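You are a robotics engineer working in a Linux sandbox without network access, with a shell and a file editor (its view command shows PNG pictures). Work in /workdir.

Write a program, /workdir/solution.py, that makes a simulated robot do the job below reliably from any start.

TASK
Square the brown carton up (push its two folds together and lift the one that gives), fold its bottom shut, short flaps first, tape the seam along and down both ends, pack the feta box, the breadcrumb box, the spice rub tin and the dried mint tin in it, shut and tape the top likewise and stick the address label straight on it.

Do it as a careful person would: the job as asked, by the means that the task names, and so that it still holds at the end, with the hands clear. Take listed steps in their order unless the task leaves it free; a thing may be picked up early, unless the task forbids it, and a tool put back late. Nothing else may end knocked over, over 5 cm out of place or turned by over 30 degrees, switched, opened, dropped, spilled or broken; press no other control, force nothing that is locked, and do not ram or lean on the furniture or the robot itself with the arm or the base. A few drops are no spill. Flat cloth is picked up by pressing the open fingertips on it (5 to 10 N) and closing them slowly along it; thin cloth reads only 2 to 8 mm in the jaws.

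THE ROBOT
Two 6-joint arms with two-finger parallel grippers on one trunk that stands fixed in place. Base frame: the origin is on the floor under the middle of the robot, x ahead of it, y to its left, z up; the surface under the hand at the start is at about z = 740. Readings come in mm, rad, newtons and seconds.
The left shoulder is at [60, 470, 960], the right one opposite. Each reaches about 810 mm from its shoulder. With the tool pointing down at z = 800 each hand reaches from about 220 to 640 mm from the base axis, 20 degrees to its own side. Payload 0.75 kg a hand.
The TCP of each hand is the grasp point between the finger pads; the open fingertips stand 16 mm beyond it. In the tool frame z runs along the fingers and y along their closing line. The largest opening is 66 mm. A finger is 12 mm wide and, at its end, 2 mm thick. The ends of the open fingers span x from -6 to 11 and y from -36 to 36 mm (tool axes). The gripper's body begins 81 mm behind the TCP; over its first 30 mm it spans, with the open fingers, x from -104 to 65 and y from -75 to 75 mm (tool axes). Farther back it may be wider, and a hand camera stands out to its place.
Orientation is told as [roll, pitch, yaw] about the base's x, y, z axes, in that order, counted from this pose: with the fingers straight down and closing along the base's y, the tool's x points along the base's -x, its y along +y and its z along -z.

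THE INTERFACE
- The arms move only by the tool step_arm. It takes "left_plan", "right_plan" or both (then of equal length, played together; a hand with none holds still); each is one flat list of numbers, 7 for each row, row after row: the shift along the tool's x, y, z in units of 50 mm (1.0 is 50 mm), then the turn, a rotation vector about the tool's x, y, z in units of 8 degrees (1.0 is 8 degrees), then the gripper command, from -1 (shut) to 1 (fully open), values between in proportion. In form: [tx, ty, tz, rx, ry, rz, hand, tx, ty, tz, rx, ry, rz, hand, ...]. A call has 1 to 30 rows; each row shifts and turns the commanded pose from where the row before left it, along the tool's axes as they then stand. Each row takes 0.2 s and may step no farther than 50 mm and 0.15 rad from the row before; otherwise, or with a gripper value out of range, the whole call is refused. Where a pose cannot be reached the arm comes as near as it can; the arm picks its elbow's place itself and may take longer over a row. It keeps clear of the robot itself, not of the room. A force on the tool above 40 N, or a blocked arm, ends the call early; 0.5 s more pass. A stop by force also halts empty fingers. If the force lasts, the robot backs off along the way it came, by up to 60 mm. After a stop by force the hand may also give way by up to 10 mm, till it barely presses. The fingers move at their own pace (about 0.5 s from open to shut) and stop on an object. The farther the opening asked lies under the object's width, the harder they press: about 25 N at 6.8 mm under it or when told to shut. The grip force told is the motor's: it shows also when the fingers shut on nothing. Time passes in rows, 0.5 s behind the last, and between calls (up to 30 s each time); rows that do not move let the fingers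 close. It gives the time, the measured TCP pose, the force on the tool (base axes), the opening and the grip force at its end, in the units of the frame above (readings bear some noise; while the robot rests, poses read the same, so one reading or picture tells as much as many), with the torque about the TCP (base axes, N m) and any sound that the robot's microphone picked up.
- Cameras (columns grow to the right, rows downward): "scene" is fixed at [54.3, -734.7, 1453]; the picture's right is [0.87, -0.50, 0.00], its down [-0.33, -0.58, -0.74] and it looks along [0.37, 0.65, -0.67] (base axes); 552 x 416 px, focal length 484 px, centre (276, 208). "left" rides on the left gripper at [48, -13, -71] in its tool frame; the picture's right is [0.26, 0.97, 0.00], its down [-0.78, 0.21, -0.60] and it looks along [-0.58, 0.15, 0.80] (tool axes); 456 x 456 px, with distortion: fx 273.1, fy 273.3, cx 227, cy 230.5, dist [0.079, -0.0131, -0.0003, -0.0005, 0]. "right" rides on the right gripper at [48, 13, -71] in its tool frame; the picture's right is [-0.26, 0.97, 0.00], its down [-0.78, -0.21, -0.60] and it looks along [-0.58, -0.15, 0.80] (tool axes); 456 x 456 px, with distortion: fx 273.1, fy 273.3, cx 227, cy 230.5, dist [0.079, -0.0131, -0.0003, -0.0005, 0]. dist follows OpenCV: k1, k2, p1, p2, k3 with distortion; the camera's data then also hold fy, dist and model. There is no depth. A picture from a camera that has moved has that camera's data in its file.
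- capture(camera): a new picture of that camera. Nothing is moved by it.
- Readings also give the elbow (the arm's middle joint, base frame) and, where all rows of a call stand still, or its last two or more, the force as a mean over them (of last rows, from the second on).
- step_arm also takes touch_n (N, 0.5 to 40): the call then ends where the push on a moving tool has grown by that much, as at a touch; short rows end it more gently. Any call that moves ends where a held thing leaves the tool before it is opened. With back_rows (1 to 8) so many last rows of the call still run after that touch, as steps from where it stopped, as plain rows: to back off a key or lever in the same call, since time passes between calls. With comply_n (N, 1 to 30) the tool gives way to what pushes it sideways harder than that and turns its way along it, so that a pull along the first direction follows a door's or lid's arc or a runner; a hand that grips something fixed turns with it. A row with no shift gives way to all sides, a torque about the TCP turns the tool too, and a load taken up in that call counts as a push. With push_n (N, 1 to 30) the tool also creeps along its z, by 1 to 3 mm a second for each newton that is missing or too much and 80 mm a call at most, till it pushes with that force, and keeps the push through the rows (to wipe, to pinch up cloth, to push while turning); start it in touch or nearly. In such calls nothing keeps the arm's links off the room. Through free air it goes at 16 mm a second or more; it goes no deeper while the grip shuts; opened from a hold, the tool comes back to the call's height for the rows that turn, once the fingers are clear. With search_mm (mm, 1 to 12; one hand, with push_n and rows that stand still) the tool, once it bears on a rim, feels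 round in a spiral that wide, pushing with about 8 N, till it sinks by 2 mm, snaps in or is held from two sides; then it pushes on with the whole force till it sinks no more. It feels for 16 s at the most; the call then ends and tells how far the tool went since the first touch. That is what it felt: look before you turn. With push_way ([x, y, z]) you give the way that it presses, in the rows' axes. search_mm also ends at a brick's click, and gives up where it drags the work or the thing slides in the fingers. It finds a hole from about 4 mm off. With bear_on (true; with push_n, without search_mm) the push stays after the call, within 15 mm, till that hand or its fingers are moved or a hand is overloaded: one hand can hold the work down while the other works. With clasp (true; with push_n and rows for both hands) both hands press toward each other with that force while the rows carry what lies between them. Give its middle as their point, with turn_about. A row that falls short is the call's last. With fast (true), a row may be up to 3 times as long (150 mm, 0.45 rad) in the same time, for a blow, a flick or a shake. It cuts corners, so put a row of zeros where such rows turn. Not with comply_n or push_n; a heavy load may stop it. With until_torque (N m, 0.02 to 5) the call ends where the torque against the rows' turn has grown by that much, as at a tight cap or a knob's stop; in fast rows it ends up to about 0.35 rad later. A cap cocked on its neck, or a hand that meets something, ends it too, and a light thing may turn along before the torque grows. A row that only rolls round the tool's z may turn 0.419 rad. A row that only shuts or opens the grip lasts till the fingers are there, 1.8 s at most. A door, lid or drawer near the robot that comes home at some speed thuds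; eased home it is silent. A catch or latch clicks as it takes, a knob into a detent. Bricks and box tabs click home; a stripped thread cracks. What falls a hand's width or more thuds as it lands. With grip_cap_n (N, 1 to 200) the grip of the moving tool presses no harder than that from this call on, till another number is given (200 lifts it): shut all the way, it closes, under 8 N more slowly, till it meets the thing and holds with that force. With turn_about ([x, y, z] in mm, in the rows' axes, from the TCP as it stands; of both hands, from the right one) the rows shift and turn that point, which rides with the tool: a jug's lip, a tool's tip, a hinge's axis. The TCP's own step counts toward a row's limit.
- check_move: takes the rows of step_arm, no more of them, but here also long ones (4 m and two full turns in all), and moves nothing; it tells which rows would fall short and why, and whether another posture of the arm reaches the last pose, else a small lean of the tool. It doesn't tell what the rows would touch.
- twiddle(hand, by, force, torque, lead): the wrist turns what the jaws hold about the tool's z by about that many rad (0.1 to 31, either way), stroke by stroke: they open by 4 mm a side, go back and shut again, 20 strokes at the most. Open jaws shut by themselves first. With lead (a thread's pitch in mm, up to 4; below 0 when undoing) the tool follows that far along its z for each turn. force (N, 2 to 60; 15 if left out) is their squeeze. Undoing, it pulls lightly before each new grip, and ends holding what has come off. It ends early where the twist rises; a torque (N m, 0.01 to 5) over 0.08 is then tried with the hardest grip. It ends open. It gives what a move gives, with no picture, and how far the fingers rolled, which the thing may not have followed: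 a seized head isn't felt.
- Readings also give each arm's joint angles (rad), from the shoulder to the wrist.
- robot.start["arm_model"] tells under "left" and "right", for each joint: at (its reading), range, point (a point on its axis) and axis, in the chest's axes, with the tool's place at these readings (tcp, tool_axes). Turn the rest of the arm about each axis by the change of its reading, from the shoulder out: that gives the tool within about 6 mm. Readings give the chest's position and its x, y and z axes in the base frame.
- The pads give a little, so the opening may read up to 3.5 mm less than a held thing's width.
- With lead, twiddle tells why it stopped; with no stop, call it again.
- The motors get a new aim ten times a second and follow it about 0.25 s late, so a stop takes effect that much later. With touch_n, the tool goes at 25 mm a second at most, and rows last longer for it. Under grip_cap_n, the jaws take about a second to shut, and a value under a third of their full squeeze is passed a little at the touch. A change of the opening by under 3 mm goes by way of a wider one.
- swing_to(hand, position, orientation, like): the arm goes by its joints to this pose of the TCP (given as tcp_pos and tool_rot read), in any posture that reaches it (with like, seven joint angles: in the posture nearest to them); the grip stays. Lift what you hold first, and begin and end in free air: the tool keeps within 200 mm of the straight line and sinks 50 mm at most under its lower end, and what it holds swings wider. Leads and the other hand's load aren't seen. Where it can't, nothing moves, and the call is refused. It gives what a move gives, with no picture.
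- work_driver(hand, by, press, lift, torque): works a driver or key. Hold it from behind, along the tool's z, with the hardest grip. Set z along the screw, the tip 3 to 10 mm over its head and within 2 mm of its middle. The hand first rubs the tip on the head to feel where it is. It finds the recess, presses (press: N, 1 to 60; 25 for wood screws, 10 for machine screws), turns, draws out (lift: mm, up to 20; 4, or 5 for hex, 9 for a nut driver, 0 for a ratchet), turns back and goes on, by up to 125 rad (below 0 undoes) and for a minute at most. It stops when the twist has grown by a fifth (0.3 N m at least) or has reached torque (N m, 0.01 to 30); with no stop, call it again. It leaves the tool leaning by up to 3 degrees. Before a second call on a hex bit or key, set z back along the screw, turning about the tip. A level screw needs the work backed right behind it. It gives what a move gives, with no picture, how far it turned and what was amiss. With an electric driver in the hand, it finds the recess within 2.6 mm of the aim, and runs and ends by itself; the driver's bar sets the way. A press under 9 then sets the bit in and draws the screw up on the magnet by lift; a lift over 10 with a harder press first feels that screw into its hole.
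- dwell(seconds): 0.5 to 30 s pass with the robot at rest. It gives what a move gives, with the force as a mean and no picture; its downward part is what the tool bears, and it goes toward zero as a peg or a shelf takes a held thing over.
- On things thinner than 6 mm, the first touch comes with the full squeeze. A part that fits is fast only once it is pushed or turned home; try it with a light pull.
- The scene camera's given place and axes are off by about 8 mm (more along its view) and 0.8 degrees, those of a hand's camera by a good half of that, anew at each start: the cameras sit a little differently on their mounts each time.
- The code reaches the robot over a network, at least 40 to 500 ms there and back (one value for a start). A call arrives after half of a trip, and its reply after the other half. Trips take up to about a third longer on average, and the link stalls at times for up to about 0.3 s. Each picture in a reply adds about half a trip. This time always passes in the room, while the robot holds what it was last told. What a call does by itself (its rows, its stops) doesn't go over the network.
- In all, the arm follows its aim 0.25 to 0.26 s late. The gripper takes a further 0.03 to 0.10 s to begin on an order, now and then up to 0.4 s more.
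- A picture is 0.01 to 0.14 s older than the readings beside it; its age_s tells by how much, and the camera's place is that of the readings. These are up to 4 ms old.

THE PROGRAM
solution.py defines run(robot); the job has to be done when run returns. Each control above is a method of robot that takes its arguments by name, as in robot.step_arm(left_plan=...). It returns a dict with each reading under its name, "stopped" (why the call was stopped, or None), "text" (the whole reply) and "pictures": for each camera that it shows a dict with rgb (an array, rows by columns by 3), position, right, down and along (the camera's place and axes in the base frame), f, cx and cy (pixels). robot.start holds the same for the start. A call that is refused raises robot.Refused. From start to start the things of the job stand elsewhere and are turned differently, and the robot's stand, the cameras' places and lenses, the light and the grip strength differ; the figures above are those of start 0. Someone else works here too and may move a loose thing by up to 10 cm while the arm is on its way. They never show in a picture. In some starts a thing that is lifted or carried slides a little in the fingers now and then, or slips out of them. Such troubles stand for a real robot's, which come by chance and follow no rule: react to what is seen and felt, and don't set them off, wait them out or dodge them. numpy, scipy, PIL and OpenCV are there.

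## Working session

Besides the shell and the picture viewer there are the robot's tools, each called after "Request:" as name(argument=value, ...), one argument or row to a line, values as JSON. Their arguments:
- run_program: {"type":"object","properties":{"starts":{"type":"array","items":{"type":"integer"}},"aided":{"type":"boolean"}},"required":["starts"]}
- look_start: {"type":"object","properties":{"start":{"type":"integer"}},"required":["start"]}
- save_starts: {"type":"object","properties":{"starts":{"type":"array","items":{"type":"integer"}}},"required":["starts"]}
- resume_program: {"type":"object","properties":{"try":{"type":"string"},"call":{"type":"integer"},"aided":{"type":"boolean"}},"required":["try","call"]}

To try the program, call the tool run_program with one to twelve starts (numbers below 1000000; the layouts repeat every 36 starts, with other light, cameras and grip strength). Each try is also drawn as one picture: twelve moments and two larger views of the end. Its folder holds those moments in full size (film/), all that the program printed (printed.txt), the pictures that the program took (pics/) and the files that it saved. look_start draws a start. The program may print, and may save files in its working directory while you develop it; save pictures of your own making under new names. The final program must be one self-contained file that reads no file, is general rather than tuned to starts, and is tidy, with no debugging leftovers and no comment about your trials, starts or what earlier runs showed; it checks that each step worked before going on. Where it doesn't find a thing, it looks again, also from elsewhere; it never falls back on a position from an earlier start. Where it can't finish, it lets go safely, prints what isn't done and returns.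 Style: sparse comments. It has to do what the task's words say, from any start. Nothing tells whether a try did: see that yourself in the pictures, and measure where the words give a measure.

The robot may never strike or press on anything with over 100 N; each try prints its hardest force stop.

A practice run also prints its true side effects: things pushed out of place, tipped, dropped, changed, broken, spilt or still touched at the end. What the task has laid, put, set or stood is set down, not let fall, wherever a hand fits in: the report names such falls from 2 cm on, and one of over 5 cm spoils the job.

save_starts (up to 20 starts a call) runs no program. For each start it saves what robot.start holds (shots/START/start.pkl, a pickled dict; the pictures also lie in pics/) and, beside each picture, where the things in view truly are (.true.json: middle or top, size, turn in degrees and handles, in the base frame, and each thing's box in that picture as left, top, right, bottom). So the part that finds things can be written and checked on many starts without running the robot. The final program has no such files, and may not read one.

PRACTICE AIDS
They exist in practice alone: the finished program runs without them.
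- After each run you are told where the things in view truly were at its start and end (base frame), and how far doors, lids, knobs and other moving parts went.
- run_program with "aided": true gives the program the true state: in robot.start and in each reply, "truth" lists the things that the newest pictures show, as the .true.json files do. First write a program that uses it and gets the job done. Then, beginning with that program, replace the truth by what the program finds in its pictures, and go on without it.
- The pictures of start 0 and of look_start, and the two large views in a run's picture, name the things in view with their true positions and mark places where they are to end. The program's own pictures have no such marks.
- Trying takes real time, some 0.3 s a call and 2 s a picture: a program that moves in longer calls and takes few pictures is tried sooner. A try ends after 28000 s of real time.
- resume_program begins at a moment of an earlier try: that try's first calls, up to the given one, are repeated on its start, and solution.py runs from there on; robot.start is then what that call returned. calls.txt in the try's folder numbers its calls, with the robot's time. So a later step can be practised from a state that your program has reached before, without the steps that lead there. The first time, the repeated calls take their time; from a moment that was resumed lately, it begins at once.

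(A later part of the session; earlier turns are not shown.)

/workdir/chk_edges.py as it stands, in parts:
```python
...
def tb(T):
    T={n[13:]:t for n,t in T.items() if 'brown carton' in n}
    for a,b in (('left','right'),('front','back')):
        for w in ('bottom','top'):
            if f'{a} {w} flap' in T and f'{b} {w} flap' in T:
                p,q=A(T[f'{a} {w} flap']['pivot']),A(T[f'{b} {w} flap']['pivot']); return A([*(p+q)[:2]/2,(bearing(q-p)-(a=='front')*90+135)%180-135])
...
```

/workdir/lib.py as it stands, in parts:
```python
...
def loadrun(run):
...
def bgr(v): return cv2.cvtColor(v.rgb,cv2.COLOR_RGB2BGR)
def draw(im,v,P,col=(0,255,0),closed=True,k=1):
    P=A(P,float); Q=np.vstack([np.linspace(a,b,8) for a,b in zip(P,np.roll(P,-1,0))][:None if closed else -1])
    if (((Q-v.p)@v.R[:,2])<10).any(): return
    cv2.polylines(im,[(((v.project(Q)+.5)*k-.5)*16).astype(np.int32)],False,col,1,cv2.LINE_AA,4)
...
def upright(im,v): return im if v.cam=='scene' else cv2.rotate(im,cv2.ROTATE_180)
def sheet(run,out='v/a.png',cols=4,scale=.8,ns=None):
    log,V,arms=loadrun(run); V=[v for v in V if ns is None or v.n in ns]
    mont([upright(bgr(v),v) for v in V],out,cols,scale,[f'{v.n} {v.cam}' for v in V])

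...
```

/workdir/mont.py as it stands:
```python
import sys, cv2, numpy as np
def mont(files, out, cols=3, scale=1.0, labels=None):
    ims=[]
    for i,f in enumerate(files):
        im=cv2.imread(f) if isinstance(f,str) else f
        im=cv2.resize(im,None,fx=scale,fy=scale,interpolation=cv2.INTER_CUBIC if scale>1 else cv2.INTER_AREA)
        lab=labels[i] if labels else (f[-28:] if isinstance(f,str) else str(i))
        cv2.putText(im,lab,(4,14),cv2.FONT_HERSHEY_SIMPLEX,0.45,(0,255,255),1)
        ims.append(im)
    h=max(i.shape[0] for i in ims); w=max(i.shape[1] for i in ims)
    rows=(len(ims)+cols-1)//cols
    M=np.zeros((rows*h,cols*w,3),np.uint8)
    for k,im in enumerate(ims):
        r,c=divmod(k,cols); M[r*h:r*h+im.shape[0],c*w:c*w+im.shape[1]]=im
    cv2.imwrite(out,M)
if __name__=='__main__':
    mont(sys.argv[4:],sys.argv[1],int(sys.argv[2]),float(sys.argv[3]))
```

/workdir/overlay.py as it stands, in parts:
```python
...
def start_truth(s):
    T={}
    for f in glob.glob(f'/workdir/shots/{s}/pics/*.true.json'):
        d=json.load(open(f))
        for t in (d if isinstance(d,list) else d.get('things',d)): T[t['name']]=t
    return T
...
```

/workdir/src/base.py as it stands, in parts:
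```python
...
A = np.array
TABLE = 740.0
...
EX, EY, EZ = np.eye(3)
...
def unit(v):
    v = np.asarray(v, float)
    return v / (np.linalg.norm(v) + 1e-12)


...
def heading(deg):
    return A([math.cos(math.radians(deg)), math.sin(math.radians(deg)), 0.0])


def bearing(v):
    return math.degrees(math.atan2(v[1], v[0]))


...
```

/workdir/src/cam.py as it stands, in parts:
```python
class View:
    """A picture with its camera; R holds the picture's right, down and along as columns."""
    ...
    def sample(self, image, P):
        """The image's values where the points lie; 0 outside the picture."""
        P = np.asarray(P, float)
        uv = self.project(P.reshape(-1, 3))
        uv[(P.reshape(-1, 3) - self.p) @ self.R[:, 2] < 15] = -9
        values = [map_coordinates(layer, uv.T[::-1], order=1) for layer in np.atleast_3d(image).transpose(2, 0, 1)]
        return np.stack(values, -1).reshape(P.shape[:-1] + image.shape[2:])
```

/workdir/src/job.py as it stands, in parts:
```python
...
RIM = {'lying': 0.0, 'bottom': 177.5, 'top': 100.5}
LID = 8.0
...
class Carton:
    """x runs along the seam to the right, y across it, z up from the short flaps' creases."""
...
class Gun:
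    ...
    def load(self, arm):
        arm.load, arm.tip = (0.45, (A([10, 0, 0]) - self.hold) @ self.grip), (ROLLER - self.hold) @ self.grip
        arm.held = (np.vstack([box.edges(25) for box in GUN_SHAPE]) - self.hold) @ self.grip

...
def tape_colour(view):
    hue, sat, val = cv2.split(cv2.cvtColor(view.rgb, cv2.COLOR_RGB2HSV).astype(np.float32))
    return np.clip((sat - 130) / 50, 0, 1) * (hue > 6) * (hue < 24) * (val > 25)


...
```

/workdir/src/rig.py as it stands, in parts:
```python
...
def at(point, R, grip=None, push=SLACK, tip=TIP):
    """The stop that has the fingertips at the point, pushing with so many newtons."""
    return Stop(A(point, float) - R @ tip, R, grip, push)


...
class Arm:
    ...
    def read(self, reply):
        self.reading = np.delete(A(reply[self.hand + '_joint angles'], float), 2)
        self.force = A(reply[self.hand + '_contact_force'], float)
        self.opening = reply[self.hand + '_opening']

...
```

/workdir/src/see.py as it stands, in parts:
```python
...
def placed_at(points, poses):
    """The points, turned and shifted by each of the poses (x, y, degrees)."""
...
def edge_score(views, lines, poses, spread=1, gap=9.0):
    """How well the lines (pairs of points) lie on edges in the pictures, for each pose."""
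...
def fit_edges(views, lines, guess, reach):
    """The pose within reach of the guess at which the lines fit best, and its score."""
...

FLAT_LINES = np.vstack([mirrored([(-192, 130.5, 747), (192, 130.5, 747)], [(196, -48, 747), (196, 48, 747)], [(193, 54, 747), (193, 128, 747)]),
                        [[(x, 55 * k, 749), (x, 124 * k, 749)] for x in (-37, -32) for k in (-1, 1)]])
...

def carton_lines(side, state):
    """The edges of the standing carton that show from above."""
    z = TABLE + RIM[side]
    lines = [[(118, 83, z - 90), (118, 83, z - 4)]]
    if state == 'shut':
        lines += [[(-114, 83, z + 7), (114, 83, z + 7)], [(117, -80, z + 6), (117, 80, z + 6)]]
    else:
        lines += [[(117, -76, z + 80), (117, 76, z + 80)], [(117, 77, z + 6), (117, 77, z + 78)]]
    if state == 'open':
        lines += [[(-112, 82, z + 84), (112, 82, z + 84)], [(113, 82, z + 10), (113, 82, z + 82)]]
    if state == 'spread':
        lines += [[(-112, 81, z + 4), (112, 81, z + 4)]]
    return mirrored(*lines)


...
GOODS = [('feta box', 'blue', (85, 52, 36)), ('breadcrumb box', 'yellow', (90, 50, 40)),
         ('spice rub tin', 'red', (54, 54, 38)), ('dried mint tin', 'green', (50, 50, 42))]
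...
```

```bash
cd /workdir; sed -n '/^def experiment/,$p' runs/026*/solution.py; cat runs/027*/printed.txt; sed -n '/^def experiment/,$p' runs/038*/solution.py | head -30; sed -n '1,/def label_test/p' exp26.py
```

```text
def experiment(rig):
    L,Rr=rig.left,rig.right
    t=rig.mem['T']['brown carton']; u=rot(EZ,t['yaw'])@EX; v=np.cross(EZ,u); c=A([*t['centre'][:2],TABLE])
    def tell(tag):
        rig.look(Rr); T=rig.truth; w=T['brown carton back wall']; p=Rr.pose[0]+Rr.pose[1]@TIP
        print(rig.n,tag,w['pivot'],w['axis'],round(180-w['now'],1),'tip-RF',(p-w['pivot']).round(),'eL',(L.pose[0]-L.target[0]).round(0),'eR',(Rr.pose[0]-Rr.target[0]).round(0)); return w
    rig.truth.update(rig.mem['T'])
    to=heading(-70); MID=A([3.75,0,15.5])
    def left(p,a,**k): return at(p,lean(a,to,-90),tip=MID,**k)
    def d(a): a=math.radians(a); return u*math.cos(a)+EZ*math.sin(a)
    ll,lr,hr=35,25,9
    LF=c-119*u-EZ*1; RF=c+277*u+EZ*hr; H=c+115*u+EZ*3.7; RR=lean(lr,-u)
    rig.play({L:L.swing([L.solve(*left(LF-14*u+EZ*90,ll)[:2],PARKED)],grip=-1),Rr:Rr.swing([Rr.solve(*at(RF+10*u+EZ*90,RR)[:2],PARKED)],grip=grip_for(56))})
    rig.both([(left(LF-10*u+EZ*12,ll),at(RF+8*u+EZ*8,RR))],15)
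    rig.both([(left(LF-8*u,ll,push=-EZ*4),at(RF+8*u,RR)),(left(LF,ll,push=u*5-EZ*3),at(RF,RR,push=-u*5)),(left(LF,ll,push=u*14-EZ*2),at(RF,RR,push=-u*14))],4)
    def first(a,s=SLACK,ll=35,P=None):
        P=P or np.interp(a,[10,25,35,50,70,85,160],[14,10,7,4,5,9,5]); f=-d(a)*P+d(a+90)*2.3
        return left(LF+s+EZ*3,ll,push=-u*(f@u)),at(H+s+161*d(a),lean(np.interp(a,[60,90,160],[25,15,5]),-u),push=f)
    rig.both([first(a) for a in (4,6,8)],4); w=tell(8)
    rig.both([first(a) for a in range(10,51,4)],12); tell(50)
    s=A([-60,-100,0.]); rig.both([first(50,s,48)],12); tell('shift')
    rig.both([first(a,s,48) for a in range(53,86,4)],12); tell(85); rig.mark('85')
    rig.go(L,left(LF+s-u*25+EZ*15,48),left(LF+s-u*60+EZ*150,48),left(LF+s-u*170+EZ*260,48)); tell('alone')
    for b in (110,135,160):
        rig.go(Rr,*[first(a,s)[1] for a in np.linspace(b-25,b,7)],speed=12); tell(b)
    rig.scene()
    rig.go(Rr,*[first(a,s,P=3)[1] for a in range(156,119,-4)],speed=12); tell(120)
    def loose(a): p,R=first(a,s)[1][:2]; return Stop(p+d(a)*1,R)
    rig.go(Rr,*[loose(a) for a in range(116,95,-4)],speed=10); tell(96)
    rig.go(Rr,*[Stop(loose(96).p+u*k,loose(96).R) for k in (50,70)],speed=6); tell('off'); rig.go(Rr,Stop(Rr.target[0]+u*20+EZ*60,Rr.target[1])); rig.scene(); rig.angles(); rig.mem['T'].update(rig.truth); rig.mark('square')
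[-2.3 -2.8  0.2]
42 press [401.0, -383.0, 903.0] [-1.0, -0.02, 0.0] 89.6 tip-RF [-2. -0.  2.] eL [-4. -1. -2.] eR [-0.  0.  1.]
[-1.7 -2.7  9. ]
44 4 [401.0, -383.0, 904.0] [-1.0, -0.01, 0.0] 88.9 tip-RF [-1. -0.  2.] eL [-0. -1.  3.] eR [0. 0. 1.]
[-1.1 -1.3  5.1]
46 8 [402.0, -383.0, 904.0] [-1.0, -0.01, 0.0] 88.9 tip-RF [-2. -0.  2.] eL [-0. -1.  3.] eR [0. 0. 1.]
[-1.5 -2.2  4.6]
48 14 [402.0, -383.0, 903.0] [-1.0, -0.01, 0.0] 88.9 tip-RF [-2. -0.  3.] eL [ 1. -1.  2.] eR [0. 0. 1.]
[-1.3 -2.3  3.8]
50 alone [402.0, -383.0, 903.0] [-1.0, -0.02, 0.0] 88.9 tip-RF [-2. -0.  3.] eL [-1.  1.  1.] eR [0. 0. 1.]
52 110 [401.0, -322.0, 893.0] [-1.0, -0.02, 0.0] 111.0 tip-RF [-1. -1.  3.] eL [-1.  2.  1.] eR [ 0. -0.  1.]
54 135 [403.0, -271.0, 856.0] [-1.0, -0.01, 0.0] 135.0 tip-RF [-1. -1.  4.] eL [-2.  3.  1.] eR [ 2. -7.  2.]
55 STOP stopped in row 5 (right hand): the force on the tool passed its limit at 42 N (the readings are from after the stop); the commanded pose is now the measured one
56 160 [412.0, -253.0, 857.0] [-1.0, -0.03, 0.0] 135.0 tip-RF [-1. -2.  4.] eL [-2.  3.  0.] eR [0. 0. 0.]
58 STOP stopped in row 5 (right hand): the force on the tool passed its limit at 44 N (the readings are from after the stop); the commanded pose is now the measured one
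59 120 [418.0, -239.0, 856.0] [-1.0, -0.04, 0.0] 135.0 tip-RF [-1. -4.  6.] eL [-2.  3.  0.] eR [0. 0. 0.]
61 96 [422.0, -353.0, 903.0] [-1.0, -0.04, 0.0] 90.1 tip-RF [-20. -10.   9.] eL [-2.  3.  0.] eR [ 2. -2.  7.]
63 off [422.0, -353.0, 903.0] [-1.0, -0.04, 0.0] 90.0 tip-RF [-22. -79.   9.] eL [-2.  3.  0.] eR [-0. -1.  8.]
65  ([418.0, -238.0, 742.0], -88.0, 0) babf=0 batf=0 baw=90 frbf=0 lebf=0 ribf=-0 ritf=-0 riw=90
MARK square 65
def experiment(rig):
    L,Rr=rig.left,rig.right; tell=teller(rig); gun=world_from_truth(rig)
    rig.swing_to(Rr,Rr.goal)
    tube=Carton([418,-238],-88,'lying'); rig.world['carton']=tube.boxes(167,262)
    box=Carton([415,-225],-52,'bottom'); stand_up(rig,tube,box); tell('stands'); box=placed(rig,box); keep(rig,box,'stands')
    need(rig,rig.truth['brown carton']['centre'][2]>860 and now(rig,'left wall')>80)
    fold_short_flaps(rig,box); tell('short'); rig.mark('short'); need(rig,now(rig,'right bottom flap')>78)
    fold_long_flaps(rig,box); tell('long'); box=placed(rig,box); keep(rig,box,'long'); need(rig,now(rig,'front bottom flap')>35 and now(rig,'back bottom flap')>35)
    hold_seam(rig,box); tell('held'); rig.mark('held')
    rig.mem['slant']=take_gun(rig,gun); tell('gun',Rr)
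    way=[roller_at(box,175,-10,3),roller_at(box,150,-38,3),roller_at(box,130,12,5),roller_at(box,-115,12,48),roller_at(box,-131,-78,53),roller_at(box,-131,-78,25)]
    rig.travel(Rr,rig.choose(Rr,{0:way})[1],speed=24); rig.go(Rr,way[1]); rig.settle(Rr); tell('wall'); rig.mark('wall')
RESUME='/workdir/runs/040_start25/ck_held.pkl'
FAKES={'gun_error':lambda *a:(0,0)}
def tape(rig,box,gun,tell):
    global FAKE_OPEN
    L,Rr=rig.left,rig.right; FAKE_OPEN=21
    take_gun(rig,gun)
    for k in range(2):
        aim_gun(rig,box,gun); start_tape(rig,box,gun); t2=gun_teller(rig,gun,box); go=rig.go
        def spy(arm,*a,**k):
            go(arm,*a,**k)
            if arm is Rr: t2('')
        rig.go=spy
        try: whole=draw_tape(rig,box,gun)
        finally: rig.go=go
        withdraw(rig,L,EZ*60-box.e*30); rig.travel(L,PARKED,1.)
        if whole or k or rig.checks: break
        rig.travel(Rr,Rr.solve(*gun.at(box,155,45,5)[:2]),speed=24); tell('again'); box=placed(rig,box); hold_seam(rig,box)
    put_gun_back(rig,gun); tell('put')
def label_test(rig,box,lay):
```

View /workdir/start0/pics/000_scene.png

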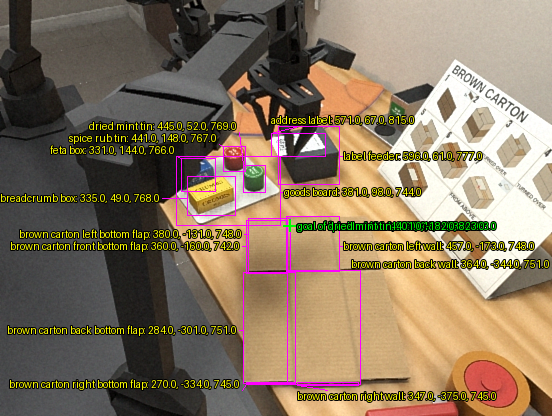

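```bash
cd /workdir; python3 - <<'E'
from lib import *
import pickle
st=pickle.load(open('runs/008_start25/ck_cal.pkl','rb'))
for k,t in st['mem']['T'].items():
    if 'carton' not in k: print({a:b for a,b in t.items() if a!='box'})
for r in ('008','027','057'):
    log,V,arms=loadrun(r); print(r,[(v.n,v.cam[0]) for v in V])
import overlay,collections
C=collections.Counter()
for s in range(36):
    T=overlay.start_truth(s)
    for k,t in T.items():
        if 'carton' not in k: C[k]+=1
        if 'leaf' in k or 'gun' in k: print(s,k,t['centre'],t['size'],t['yaw'])
print(C)
E
ls runs | head -12 | tr '\n' ' '
```

```text
{'name': 'feta box', 'centre': [443.0, 239.0, 766.0], 'size': [85.0, 52.0, 36.0], 'yaw': -92.0, 'tilt': 0, 'foot_top_z': [748.0, 784.0]}
{'name': 'breadcrumb box', 'centre': [347.0, 243.0, 768.0], 'size': [90.0, 50.0, 40.0], 'yaw': -92.0, 'tilt': 0, 'foot_top_z': [748.0, 788.0]}
{'name': 'spice rub tin', 'centre': [439.0, 129.0, 767.0], 'size': [54.0, 54.0, 38.0], 'yaw': 178.0, 'tilt': 0, 'foot_top_z': [748.0, 786.0]}
{'name': 'dried mint tin', 'centre': [343.0, 133.0, 769.0], 'size': [50.0, 50.0, 42.0], 'yaw': 178.0, 'tilt': 0, 'foot_top_z': [748.0, 790.0]}
{'name': 'address label', 'centre': [581.0, 60.0, 815.0], 'size': [76.0, 114.0, 0.0], 'yaw': -90.0, 'tilt': 0, 'foot_top_z': [814.0, 816.0]}
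{'name': 'goods board', 'centre': [393.0, 193.0, 744.0], 'size': [200.0, 210.0, 8.0], 'yaw': 178.0, 'tilt': 0, 'foot_top_z': [740.0, 748.0]}
{'name': 'label feeder', 'centre': [607.0, 60.0, 777.0], 'size': [120.0, 118.0, 75.0], 'yaw': -90.0, 'tilt': 0, 'foot_top_z': [740.0, 815.0]}
{'name': 'red tape gun', 'centre': [442.0, -570.0, 769.0], 'size': [307.0, 125.0, 58.0], 'yaw': 0.0, 'tilt': 0, 'foot_top_z': [740.0, 798.0], 'handles': [[348.0, -587.0, 769.0]]}
008 [(4, 'l'), (6, 'l'), (8, 'l'), (10, 'l'), (12, 'l'), (14, 'l'), (16, 'r'), (18, 'r'), (20, 'r'), (22, 'r'), (24, 'r'), (26, 'r'), (28, 'r'), (29, 's'), (37, 'r'), (39, 'r'), (41, 'r'), (43, 'r'), (45, 'r'), (47, 'r')]
027 [(42, 'r'), (44, 'r'), (46, 'r'), (48, 'r'), (50, 'r'), (52, 'r'), (54, 'r'), (56, 'r'), (57, 's'), (59, 'r'), (61, 'r'), (63, 'r'), (65, 's')]
057 [(127, 'r'), (131, 'r'), (141, 'l'), (143, 'l'), (148, 's'), (150, 's'), (156, 's'), (158, 's'), (161, 's'), (163, 's'), (175, 's'), (178, 'r'), (180, 'l'), (191, 's'), (193, 'r'), (195, 'l'), (206, 's'), (208, 'r'), (210, 'l'), (213, 'l'), (215, 'l'), (231, 'r'), (233, 'r'), (252, 'r'), (255, 'l'), (257, 'l'), (273, 'r'), (275, 'r'), (291, 'r'), (294, 'l'), (296, 'l'), (314, 'r'), (316, 'r'), (333, 'r'), (336, 'l'), (338, 'l'), (356, 'r'), (358, 'r'), (375, 'r'), (377, 'r'), (379, 'l'), (395, 's'), (410, 's'), (419, 's'), (424, 's'), (426, 'r'), (428, 'l'), (432, 's'), (435, 'r'), (437, 'r'), (442, 's'), (454, 'r'), (456, 'r'), (458, 'r'), (460, 'r'), (462, 'r'), (464, 'r'), (465, 's')]
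11 carton leaflet [758.0, -290.0, 873.0] [420.0, 193.0, 265.0] -95.0
15 red tape gun [437.0, -586.0, 769.0] [307.0, 125.0, 58.0] 2.0
Counter({'feta box': 36, 'breadcrumb box': 36, 'spice rub tin': 36, 'dried mint tin': 36, 'address label': 36, 'goods board': 34, 'label feeder': 10, 'red tape gun': 1})
003_start15 004_start16 004_start9 005_start1 006_start1 007_start1 008_start22 008_start25 009_start25 010_start25 011_start25 012_start25 
```

```bash
cd /workdir; python3 - <<'E'
from lib import *
sheet('008',cols=4,scale=.55,ns=range(0,29))
E
```

```text
(no output)
```

View /workdir/v/a.png

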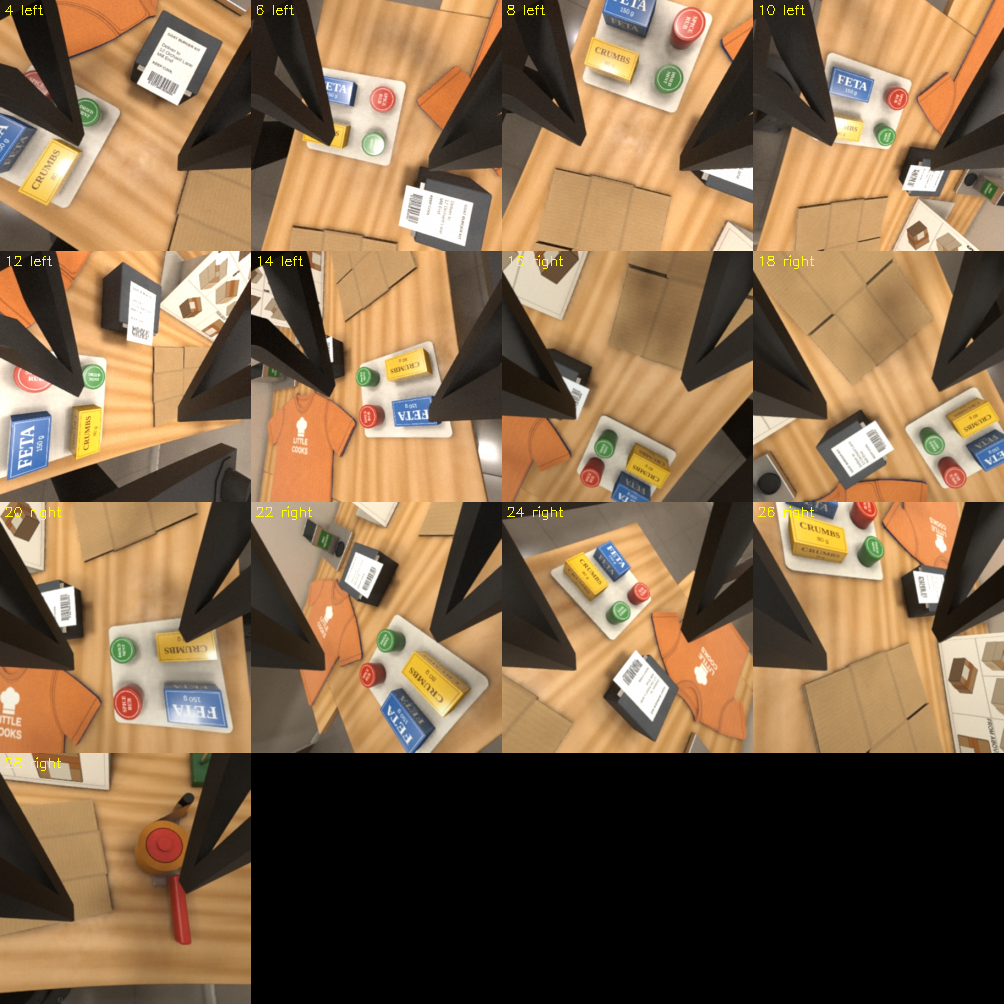

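```bash
cd /workdir; cat > mklay.py <<'E'
from lib import *
import overlay, pickle
LS=pickle.load(open('layouts_seen.pkl','rb')); out={}
LEAF=[[A([(d*x,y*(210+m),z+TABLE) for (x,z) in ((0-m,0),(190+m*.6,265+m*.8)) for y in (-1,1)],float) for m in (0,9)] for d in (1,)]
for s in range(36):
    T=overlay.start_truth(s); st=pickle.load(open(f'shots/{s}/start.pkl','rb')); v=View(st['pictures']['scene']); L={}
    c=T.get('brown carton')
    if c: L['flat']=A([*(A(c['centre'])+79*heading(c['yaw']))[:2],c['yaw']])
    else:
        import __main__; fm=finger_mask
        globals()['finger_mask']=lambda v:np.full((v.h,v.w),255,np.uint8)
        W={n[13:]:t for n,t in T.items() if 'brown carton ' in n}
        print(s,{n:(t.get('centre') or t.get('top'),t.get('yaw')) for n,t in W.items()})
        globals()['finger_mask']=fm
    L['items']={n:T[n] for n,_,_ in GOODS}; L['board']=T.get('goods board'); L['label']=T['address label']
    L['gun']=LS[s].get('gun'); L['foot']=LS[s].get('foot')
    print(s,L.get('flat'),L['gun'][0].round() if L['gun'][0] is not None else None,round(L['gun'][1],2),L['foot'],L['label']['centre'][:2],L['label']['yaw'])
    out[s]=L
pickle.dump(out,open('lay0.pkl','wb'))
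E
python3 mklay.py | cut -c1-330 | sed 's/\. / /g; s/\.0//g'
```

```text
0 [ 402.91 -273.75 -118  ] [ 464 -577  -24.] 0.68 667 [571, 67] -104
1 [ 424.78 -219.94  -74  ] [ 415 -517   12.] 0.99 630 [597, 118] -73
2 [ 448.24 -301.95  -92  ] [ 479 -679   -1.] 0.88 724 [581, -40] -90
3 {'inside': ([415, -141, 823], -125), 'back bottom flap': ([285, -245, 751], None), 'front bottom flap': ([377, -114, 742], None), 'left bottom flap': ([400, -87, 748], None), 'right bottom flap': ([269, -276, 745], None), 'back wall': ([360, -297, 751], None), 'left wall': ([472, -137,
3 None [ 498 -511 -147.] 0.57 654 [591, 68] -95
4 [ 439.89 -162.7   -85  ] [ 540 -477  138.] 0.35 702 [593, 173] -107
5 [ 449.93 -197.55 -101  ] [ 501 -502  125.] 0.43 683 [580, 163] -69
6 [ 444.3  -2669  -61  ] [ 461 -582   60.] 0.91 662 [587, 88] -86
7 [ 422 -139  -90.] [ 452 -431  -66.] 0.27 657 [581, 160] -90
8 [ 478.89 -291.65 -104  ] [ 453 -544  -16.] 0.56 585 [570, 53] -60
9 [ 429.11 -286.65  -76  ] [ 492 -614   44.] 0.87 684 [587, 13] -97
10 [ 445.72 -195.7   -71  ] [ 466 -470   18.] 1 680 [572, 143] -95
11 {'inside': ([381, -257, 823], -4), 'front bottom flap': ([378, -304, 742], None), 'left bottom flap': ([343, -297, 748], None), 'back bottom flap': ([537, -314, 751], None), 'left wall': ([349, -210, 748], None), 'back wall': ([543, -223, 751], None), 'front top flap': ([390, -121, 74
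11 None None 0 647 [576, 25] -92
12 {'inside': ([432, -106, 823], -119), 'front bottom flap': ([390, -83, 742], None), 'left bottom flap': ([411, -54, 748], None), 'back bottom flap': ([314, -224, 751], None), 'left wall': ([488, -96, 748], None), 'right bottom flap': ([301, -257, 745], None), 'back wall': ([394, -268, 
12 None [ 474 -490  -22.] 0.71 687 [579, 149] -108
13 [ 498.78 -229.94  -74  ] [ 485 -568    4.] 0.48 701 [637, 98] -91
14 [ 375.57 -207.27 -102  ] [ 451 -491  -13.] 0.6 667 [588, 146] -53
15 {'inside': ([418, -225, 823], -91), 'back wall': ([459, -386, 751], None), 'back bottom flap': ([368, -384, 751], None), 'right wall': ([459, -421, 745], None), 'right bottom flap': ([371, -419, 745], None), 'back top flap': ([551, -388, 751], None), 'right top flap': ([546, -423, 745
15 None [ 497 -557 -151.] 0.56 629 [577, 53] -96
16 [ 414.74 -247.57  -96  ] [ 463 -478 -122.] 0.57 634 [573, 103] -110
17 [ 461.69 -224.75 -111  ] [ 464 -487  -65.] 0.26 702 [642, 87] -85
18 {'inside': ([361, -294, 823], -92), 'left wall': ([406, -261, 748], None), 'back wall': ([400, -455, 751], None), 'left top flap': ([494, -263, 748], None), 'front top flap': ([496, -298, 742], None), 'back top flap': ([492, -458, 751], None), 'left bottom flap': ([319, -258, 748], 
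18 None [ 417 -626   -4.] 0.74 652 [565, -17] -67
19 [ 416.49 -312.81  -94  ] [ 527 -633 -143.] 0.51 689 [593, -38] -108
20 [ 457.87 -181.89  -93  ] [ 489 -519  119.] 0.45 644 [588, 90] -88
21 [ 472.41 -210.13  -72  ] [ 506 -504 -122.] 0.48 685 [594, 78] -97
22 [ 4607 -258.55  -79  ] [ 513 -553 -153.] 0.46 655 [582, 83] -85
23 [ 484.77 -275.98  -77  ] [ 531 -573  116.] 0.65 683 [589, 68] -59
24 [ 4352 -208.24  -70  ] [ 508 -497 -138.] 0.5 664 [593, 121] -75
25 [ 460 -242  -90.] [ 489 -511 -122.] 0.31 675 [581, 60] -90
26 [ 409.38 -388.99  -89  ] [ 493 -696  120.] 0.75 657 [581, -40] -90
27 [ 422.22 -173.94 -106  ] [ 449 -490   13.] 0.65 666 [579, 158] -97
28 [ 478.11 -207.65  -76  ] [ 490 -482  -19.] 0.72 714 [575, 147] -103
29 [ 477.43 -335.27  -78  ] [ 469 -594   -5.] 0.95 691 [591, -29] -112
30 [ 432.22 -224.94 -106  ] [ 487 -480   -6.] 0.92 731 [617, 82] -106
31 [ 436.87 -250.39  -63  ] [ 541 -562  117.] 0.58 701 [562, 28] -87
32 [ 468.51 -160.81  -86  ] [ 276 -491   51.] 1.26 620 [577, 163] -70
33 [ 457.63 -150    -64  ] [ 311 -411   82.] 0.35 681 [588, 173] -70
34 [ 391.23 -213.98 -103  ] [ 476 -539  100.] 0.45 682 [573, 33] -85
35 [ 416.62 -269.99  -91  ] [ 433 -676   -4.] 0.98 629 [539, 48] -83
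```

```bash
cd /workdir; cp -r src src_ctx7; python3 - <<'E'
s=open('src/see.py').read()
a=s.index("FLAT_LINES = "); b=s.index("def carton_lines")
s=s[:a]+'''def sleeve_lines(angle):
    """The edges that show while the lying carton's walls stand at the angle."""
    rise = 160 * A([math.cos(math.radians(angle)), 0, math.sin(math.radians(angle))])
    left, foot = A([-196, 0, TABLE + 6]), A([36, 0, TABLE + 6])
    top, right = left + rise + 2 * EZ, foot + rise + EZ
    rims = [(left, top), (top, right)] + [(foot, right)] * (angle > 20)
    lines = [[a + unit(b - a) * 4 + 130.5 * k * EY, b - unit(b - a) * 4 + 130.5 * k * EY] for a, b in rims for k in (-1, 1)]
    lines += [[p - 48 * EY, p + 48 * EY] for p in [left, right] + [top] * (angle > 20)]
    slots = [left + 3 * EX, right - 3 * EX, top + 4 * EX, top - unit(rise) * 2]
    return A(lines + [[p + 55 * k * EY, p + 126 * k * EY] for p in slots for k in (-1, 1)])


def flap_lines(level, long, sign, angle):
    half, hinge, z = (112, 81, level + 4) if long else (76, 116, level)
    root, tip = [A([sign * (hinge - r * math.sin(math.radians(angle))), 0, z + r * math.cos(math.radians(angle))]) for r in (12, 80)]
    lines = A([[tip - half * EY, tip + half * EY]] + [[root + k * half * EY, tip + k * half * EY] for k in (-1, 1)])
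    return lines[..., [1, 0, 2]] if long else lines


'''+s[b:]
open('src/see.py','w').write(s)
E
cat > chk2.py <<'E'
from lib import *
import time
def box_of(v):
    T={n[13:]:t for n,t in v.truth.items() if 'brown carton' in n}
    for a,b in (('left','right'),('front','back')):
        for w in ('bottom','top'):
            if f'{a} {w} flap' in T and f'{b} {w} flap' in T:
                p,q=A(T[f'{a} {w} flap']['pivot']),A(T[f'{b} {w} flap']['pivot']); return A([*(p+q)[:2]/2,(bearing(q-p)-(a=='front')*90+135)%180-135])
log,V,arms=loadrun('057'); D={v.n:v for v in V}
for ns,side,state in (((178,180),'bottom','shut'),((193,195),'top','open'),((208,210),'top','spread'),((377,379),'top','spread'),((426,428),'top','shut')):
    vs=[D[n] for n in ns]; t=box_of(vs[0]); t=box_of(vs[1]) if t is None else t
    pose,sc=fit_edges(vs,carton_lines(side,state),t+(10,10,3),(40,40,10)); out=[]
    for long in (0,1):
        for sign in (-1,1):
            an=np.arange(-90,100,3); S=A([edge_score(vs,flap_lines(TABLE+RIM[side],long,sign,a),pose[None],3)[0] for a in an])
            far=np.abs(an-an[S.argmax()])>12
            out.append(f'{an[S.argmax()]}({S.max():.2f}/{S[far].max():.2f}@{an[far][S[far].argmax()]})')
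    print(ns,state,(pose-t).round(1),round(sc,2),*out,[round(t['now']) for n,t in sorted(vs[0].truth.items()) if side+' flap' in n])
    x=np.arange(-110,111,10.); y=np.arange(-40,41,4.)
    if state=='shut':
        box=Carton(pose,pose[2],side)
        for v in vs: print(v.sample(tape_colour(v),A([[box.at(a,b,LID) for a in x] for b in y])).mean(1).round(1))
log,V,arms=loadrun('008_start25'); vs=[v for v in V if v.n<29]
for a in (0,8,16,30): t0=time.time(); print(a,fit_edges(vs[6:],sleeve_lines(a),(450,-250,-85),(30,30,10)),time.time()-t0)
log,V,arms=loadrun('027'); D={v.n:v for v in V}; finger_mask=lambda v:np.full((v.h,v.w),255,np.uint8)
for a in (0,30,60,75,83,90,100): print(a,fit_edges([D[65]],sleeve_lines(a),(420,-317,-88),(60,60,10)))
E
python3 chk2.py
```

```text
(178, 180) shut [-3.6  2.8  0.6] 0.25 -42(0.12/0.10@24) 24(0.14/0.13@63) 24(0.13/0.12@63) 75(0.18/0.08@48) [90, 90, 90, 90]
[0.  0.  0.  0.  0.6 1.  1.  1.  1.  1.  1.  1.  1.  1.  1.  1.  0.3 0.  0.  0.  0. ]
[0.  0.  0.  0.  0.2 1.  1.  1.  1.  1.  1.  1.  1.  1.  1.  1.  0.8 0.1 0.  0.  0. ]
(193, 195) open [-0.2  2.1 -0.6] 0.34 0(0.31/0.18@84) 0(0.31/0.13@63) 0(0.30/0.14@87) 0(0.39/0.16@90) [0, 0, 0, 0]
(208, 210) spread [ 0.4  1.2 -0.1] 0.38 0(0.40/0.16@75) 0(0.42/0.17@63) -54(0.31/0.19@90) -63(0.39/0.17@3) [-52, -61, 0, 0]
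(377, 379) spread [ 0.5  1.6 -0.4] 0.38 0(0.40/0.13@75) 0(0.41/0.17@-21) -51(0.31/0.18@-36) -63(0.40/0.17@3) [-52, -60, 0, 0]
(426, 428) shut [-3.4  1.4 -0.2] 0.18 87(0.11/0.08@72) -63(0.14/0.10@87) 54(0.31/0.12@39) 45(0.35/0.12@72) [51, 47, 88, 88]
[0.  0.  0.  0.  0.  0.  0.  0.  0.  0.  0.  0.  0.  0.  0.  0.  0.  0.5 0.4 0.5 0.5]
[0.1 0.1 0.1 0.1 0.1 0.1 0.1 0.2 0.2 0.2 0.2 0.2 0.2 0.2 0.  0.1 0.2 0.3 0.4 0.4 0.2]
0 (array([ 458.62, -242.38,  -90.4 ]), np.float64(0.2653699089499081)) 1.6938800811767578
8 (array([ 460.62, -240.12,  -90.5 ]), np.float64(0.2015912224264706)) 1.555511236190796
16 (array([ 461.88, -241.38,  -89.2 ]), np.float64(0.15122429342830881)) 1.3952534198760986
30 (array([ 468.62, -241.62,  -89.4 ]), np.float64(0.12187071066298243)) 1.604114294052124
0 (array([ 369.38, -306.75,  -90.2 ]), np.float64(0.18331998937270222))
30 (array([ 366.25, -306.88,  -91.2 ]), np.float64(0.19257101133549015))
60 (array([ 364. , -307.5,  -91.2]), np.float64(0.21474427655780687))
75 (array([ 364.38, -257.38,  -90.9 ]), np.float64(0.22435610823289123))
83 (array([ 364.  , -281.88,  -90.7 ]), np.float64(0.2140584597860692))
90 (array([ 363.62, -303.38,  -90.9 ]), np.float64(0.22557792987064532))
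100 (array([ 363.  , -328.62,  -90.9 ]), np.float64(0.2080582975948854))
```

```bash
cd /workdir; python3 - <<'E'
from lib import *
log,V,arms=loadrun('027'); D={v.n:v for v in V}; ims=[]
for n,pose in ((65,(420.8,-317,-88)),(63,(420.8,-317,-88)),(50,(402,-343,-90))):
    v=D[n]; im=bgr(v)
    for l in sleeve_lines(90): draw(im,v,placed_at(l,A(pose)),closed=False)
    ims.append(upright(im,v))
mont(ims,'v/a.png',3,.8)
E
```

```text
(no output)
```

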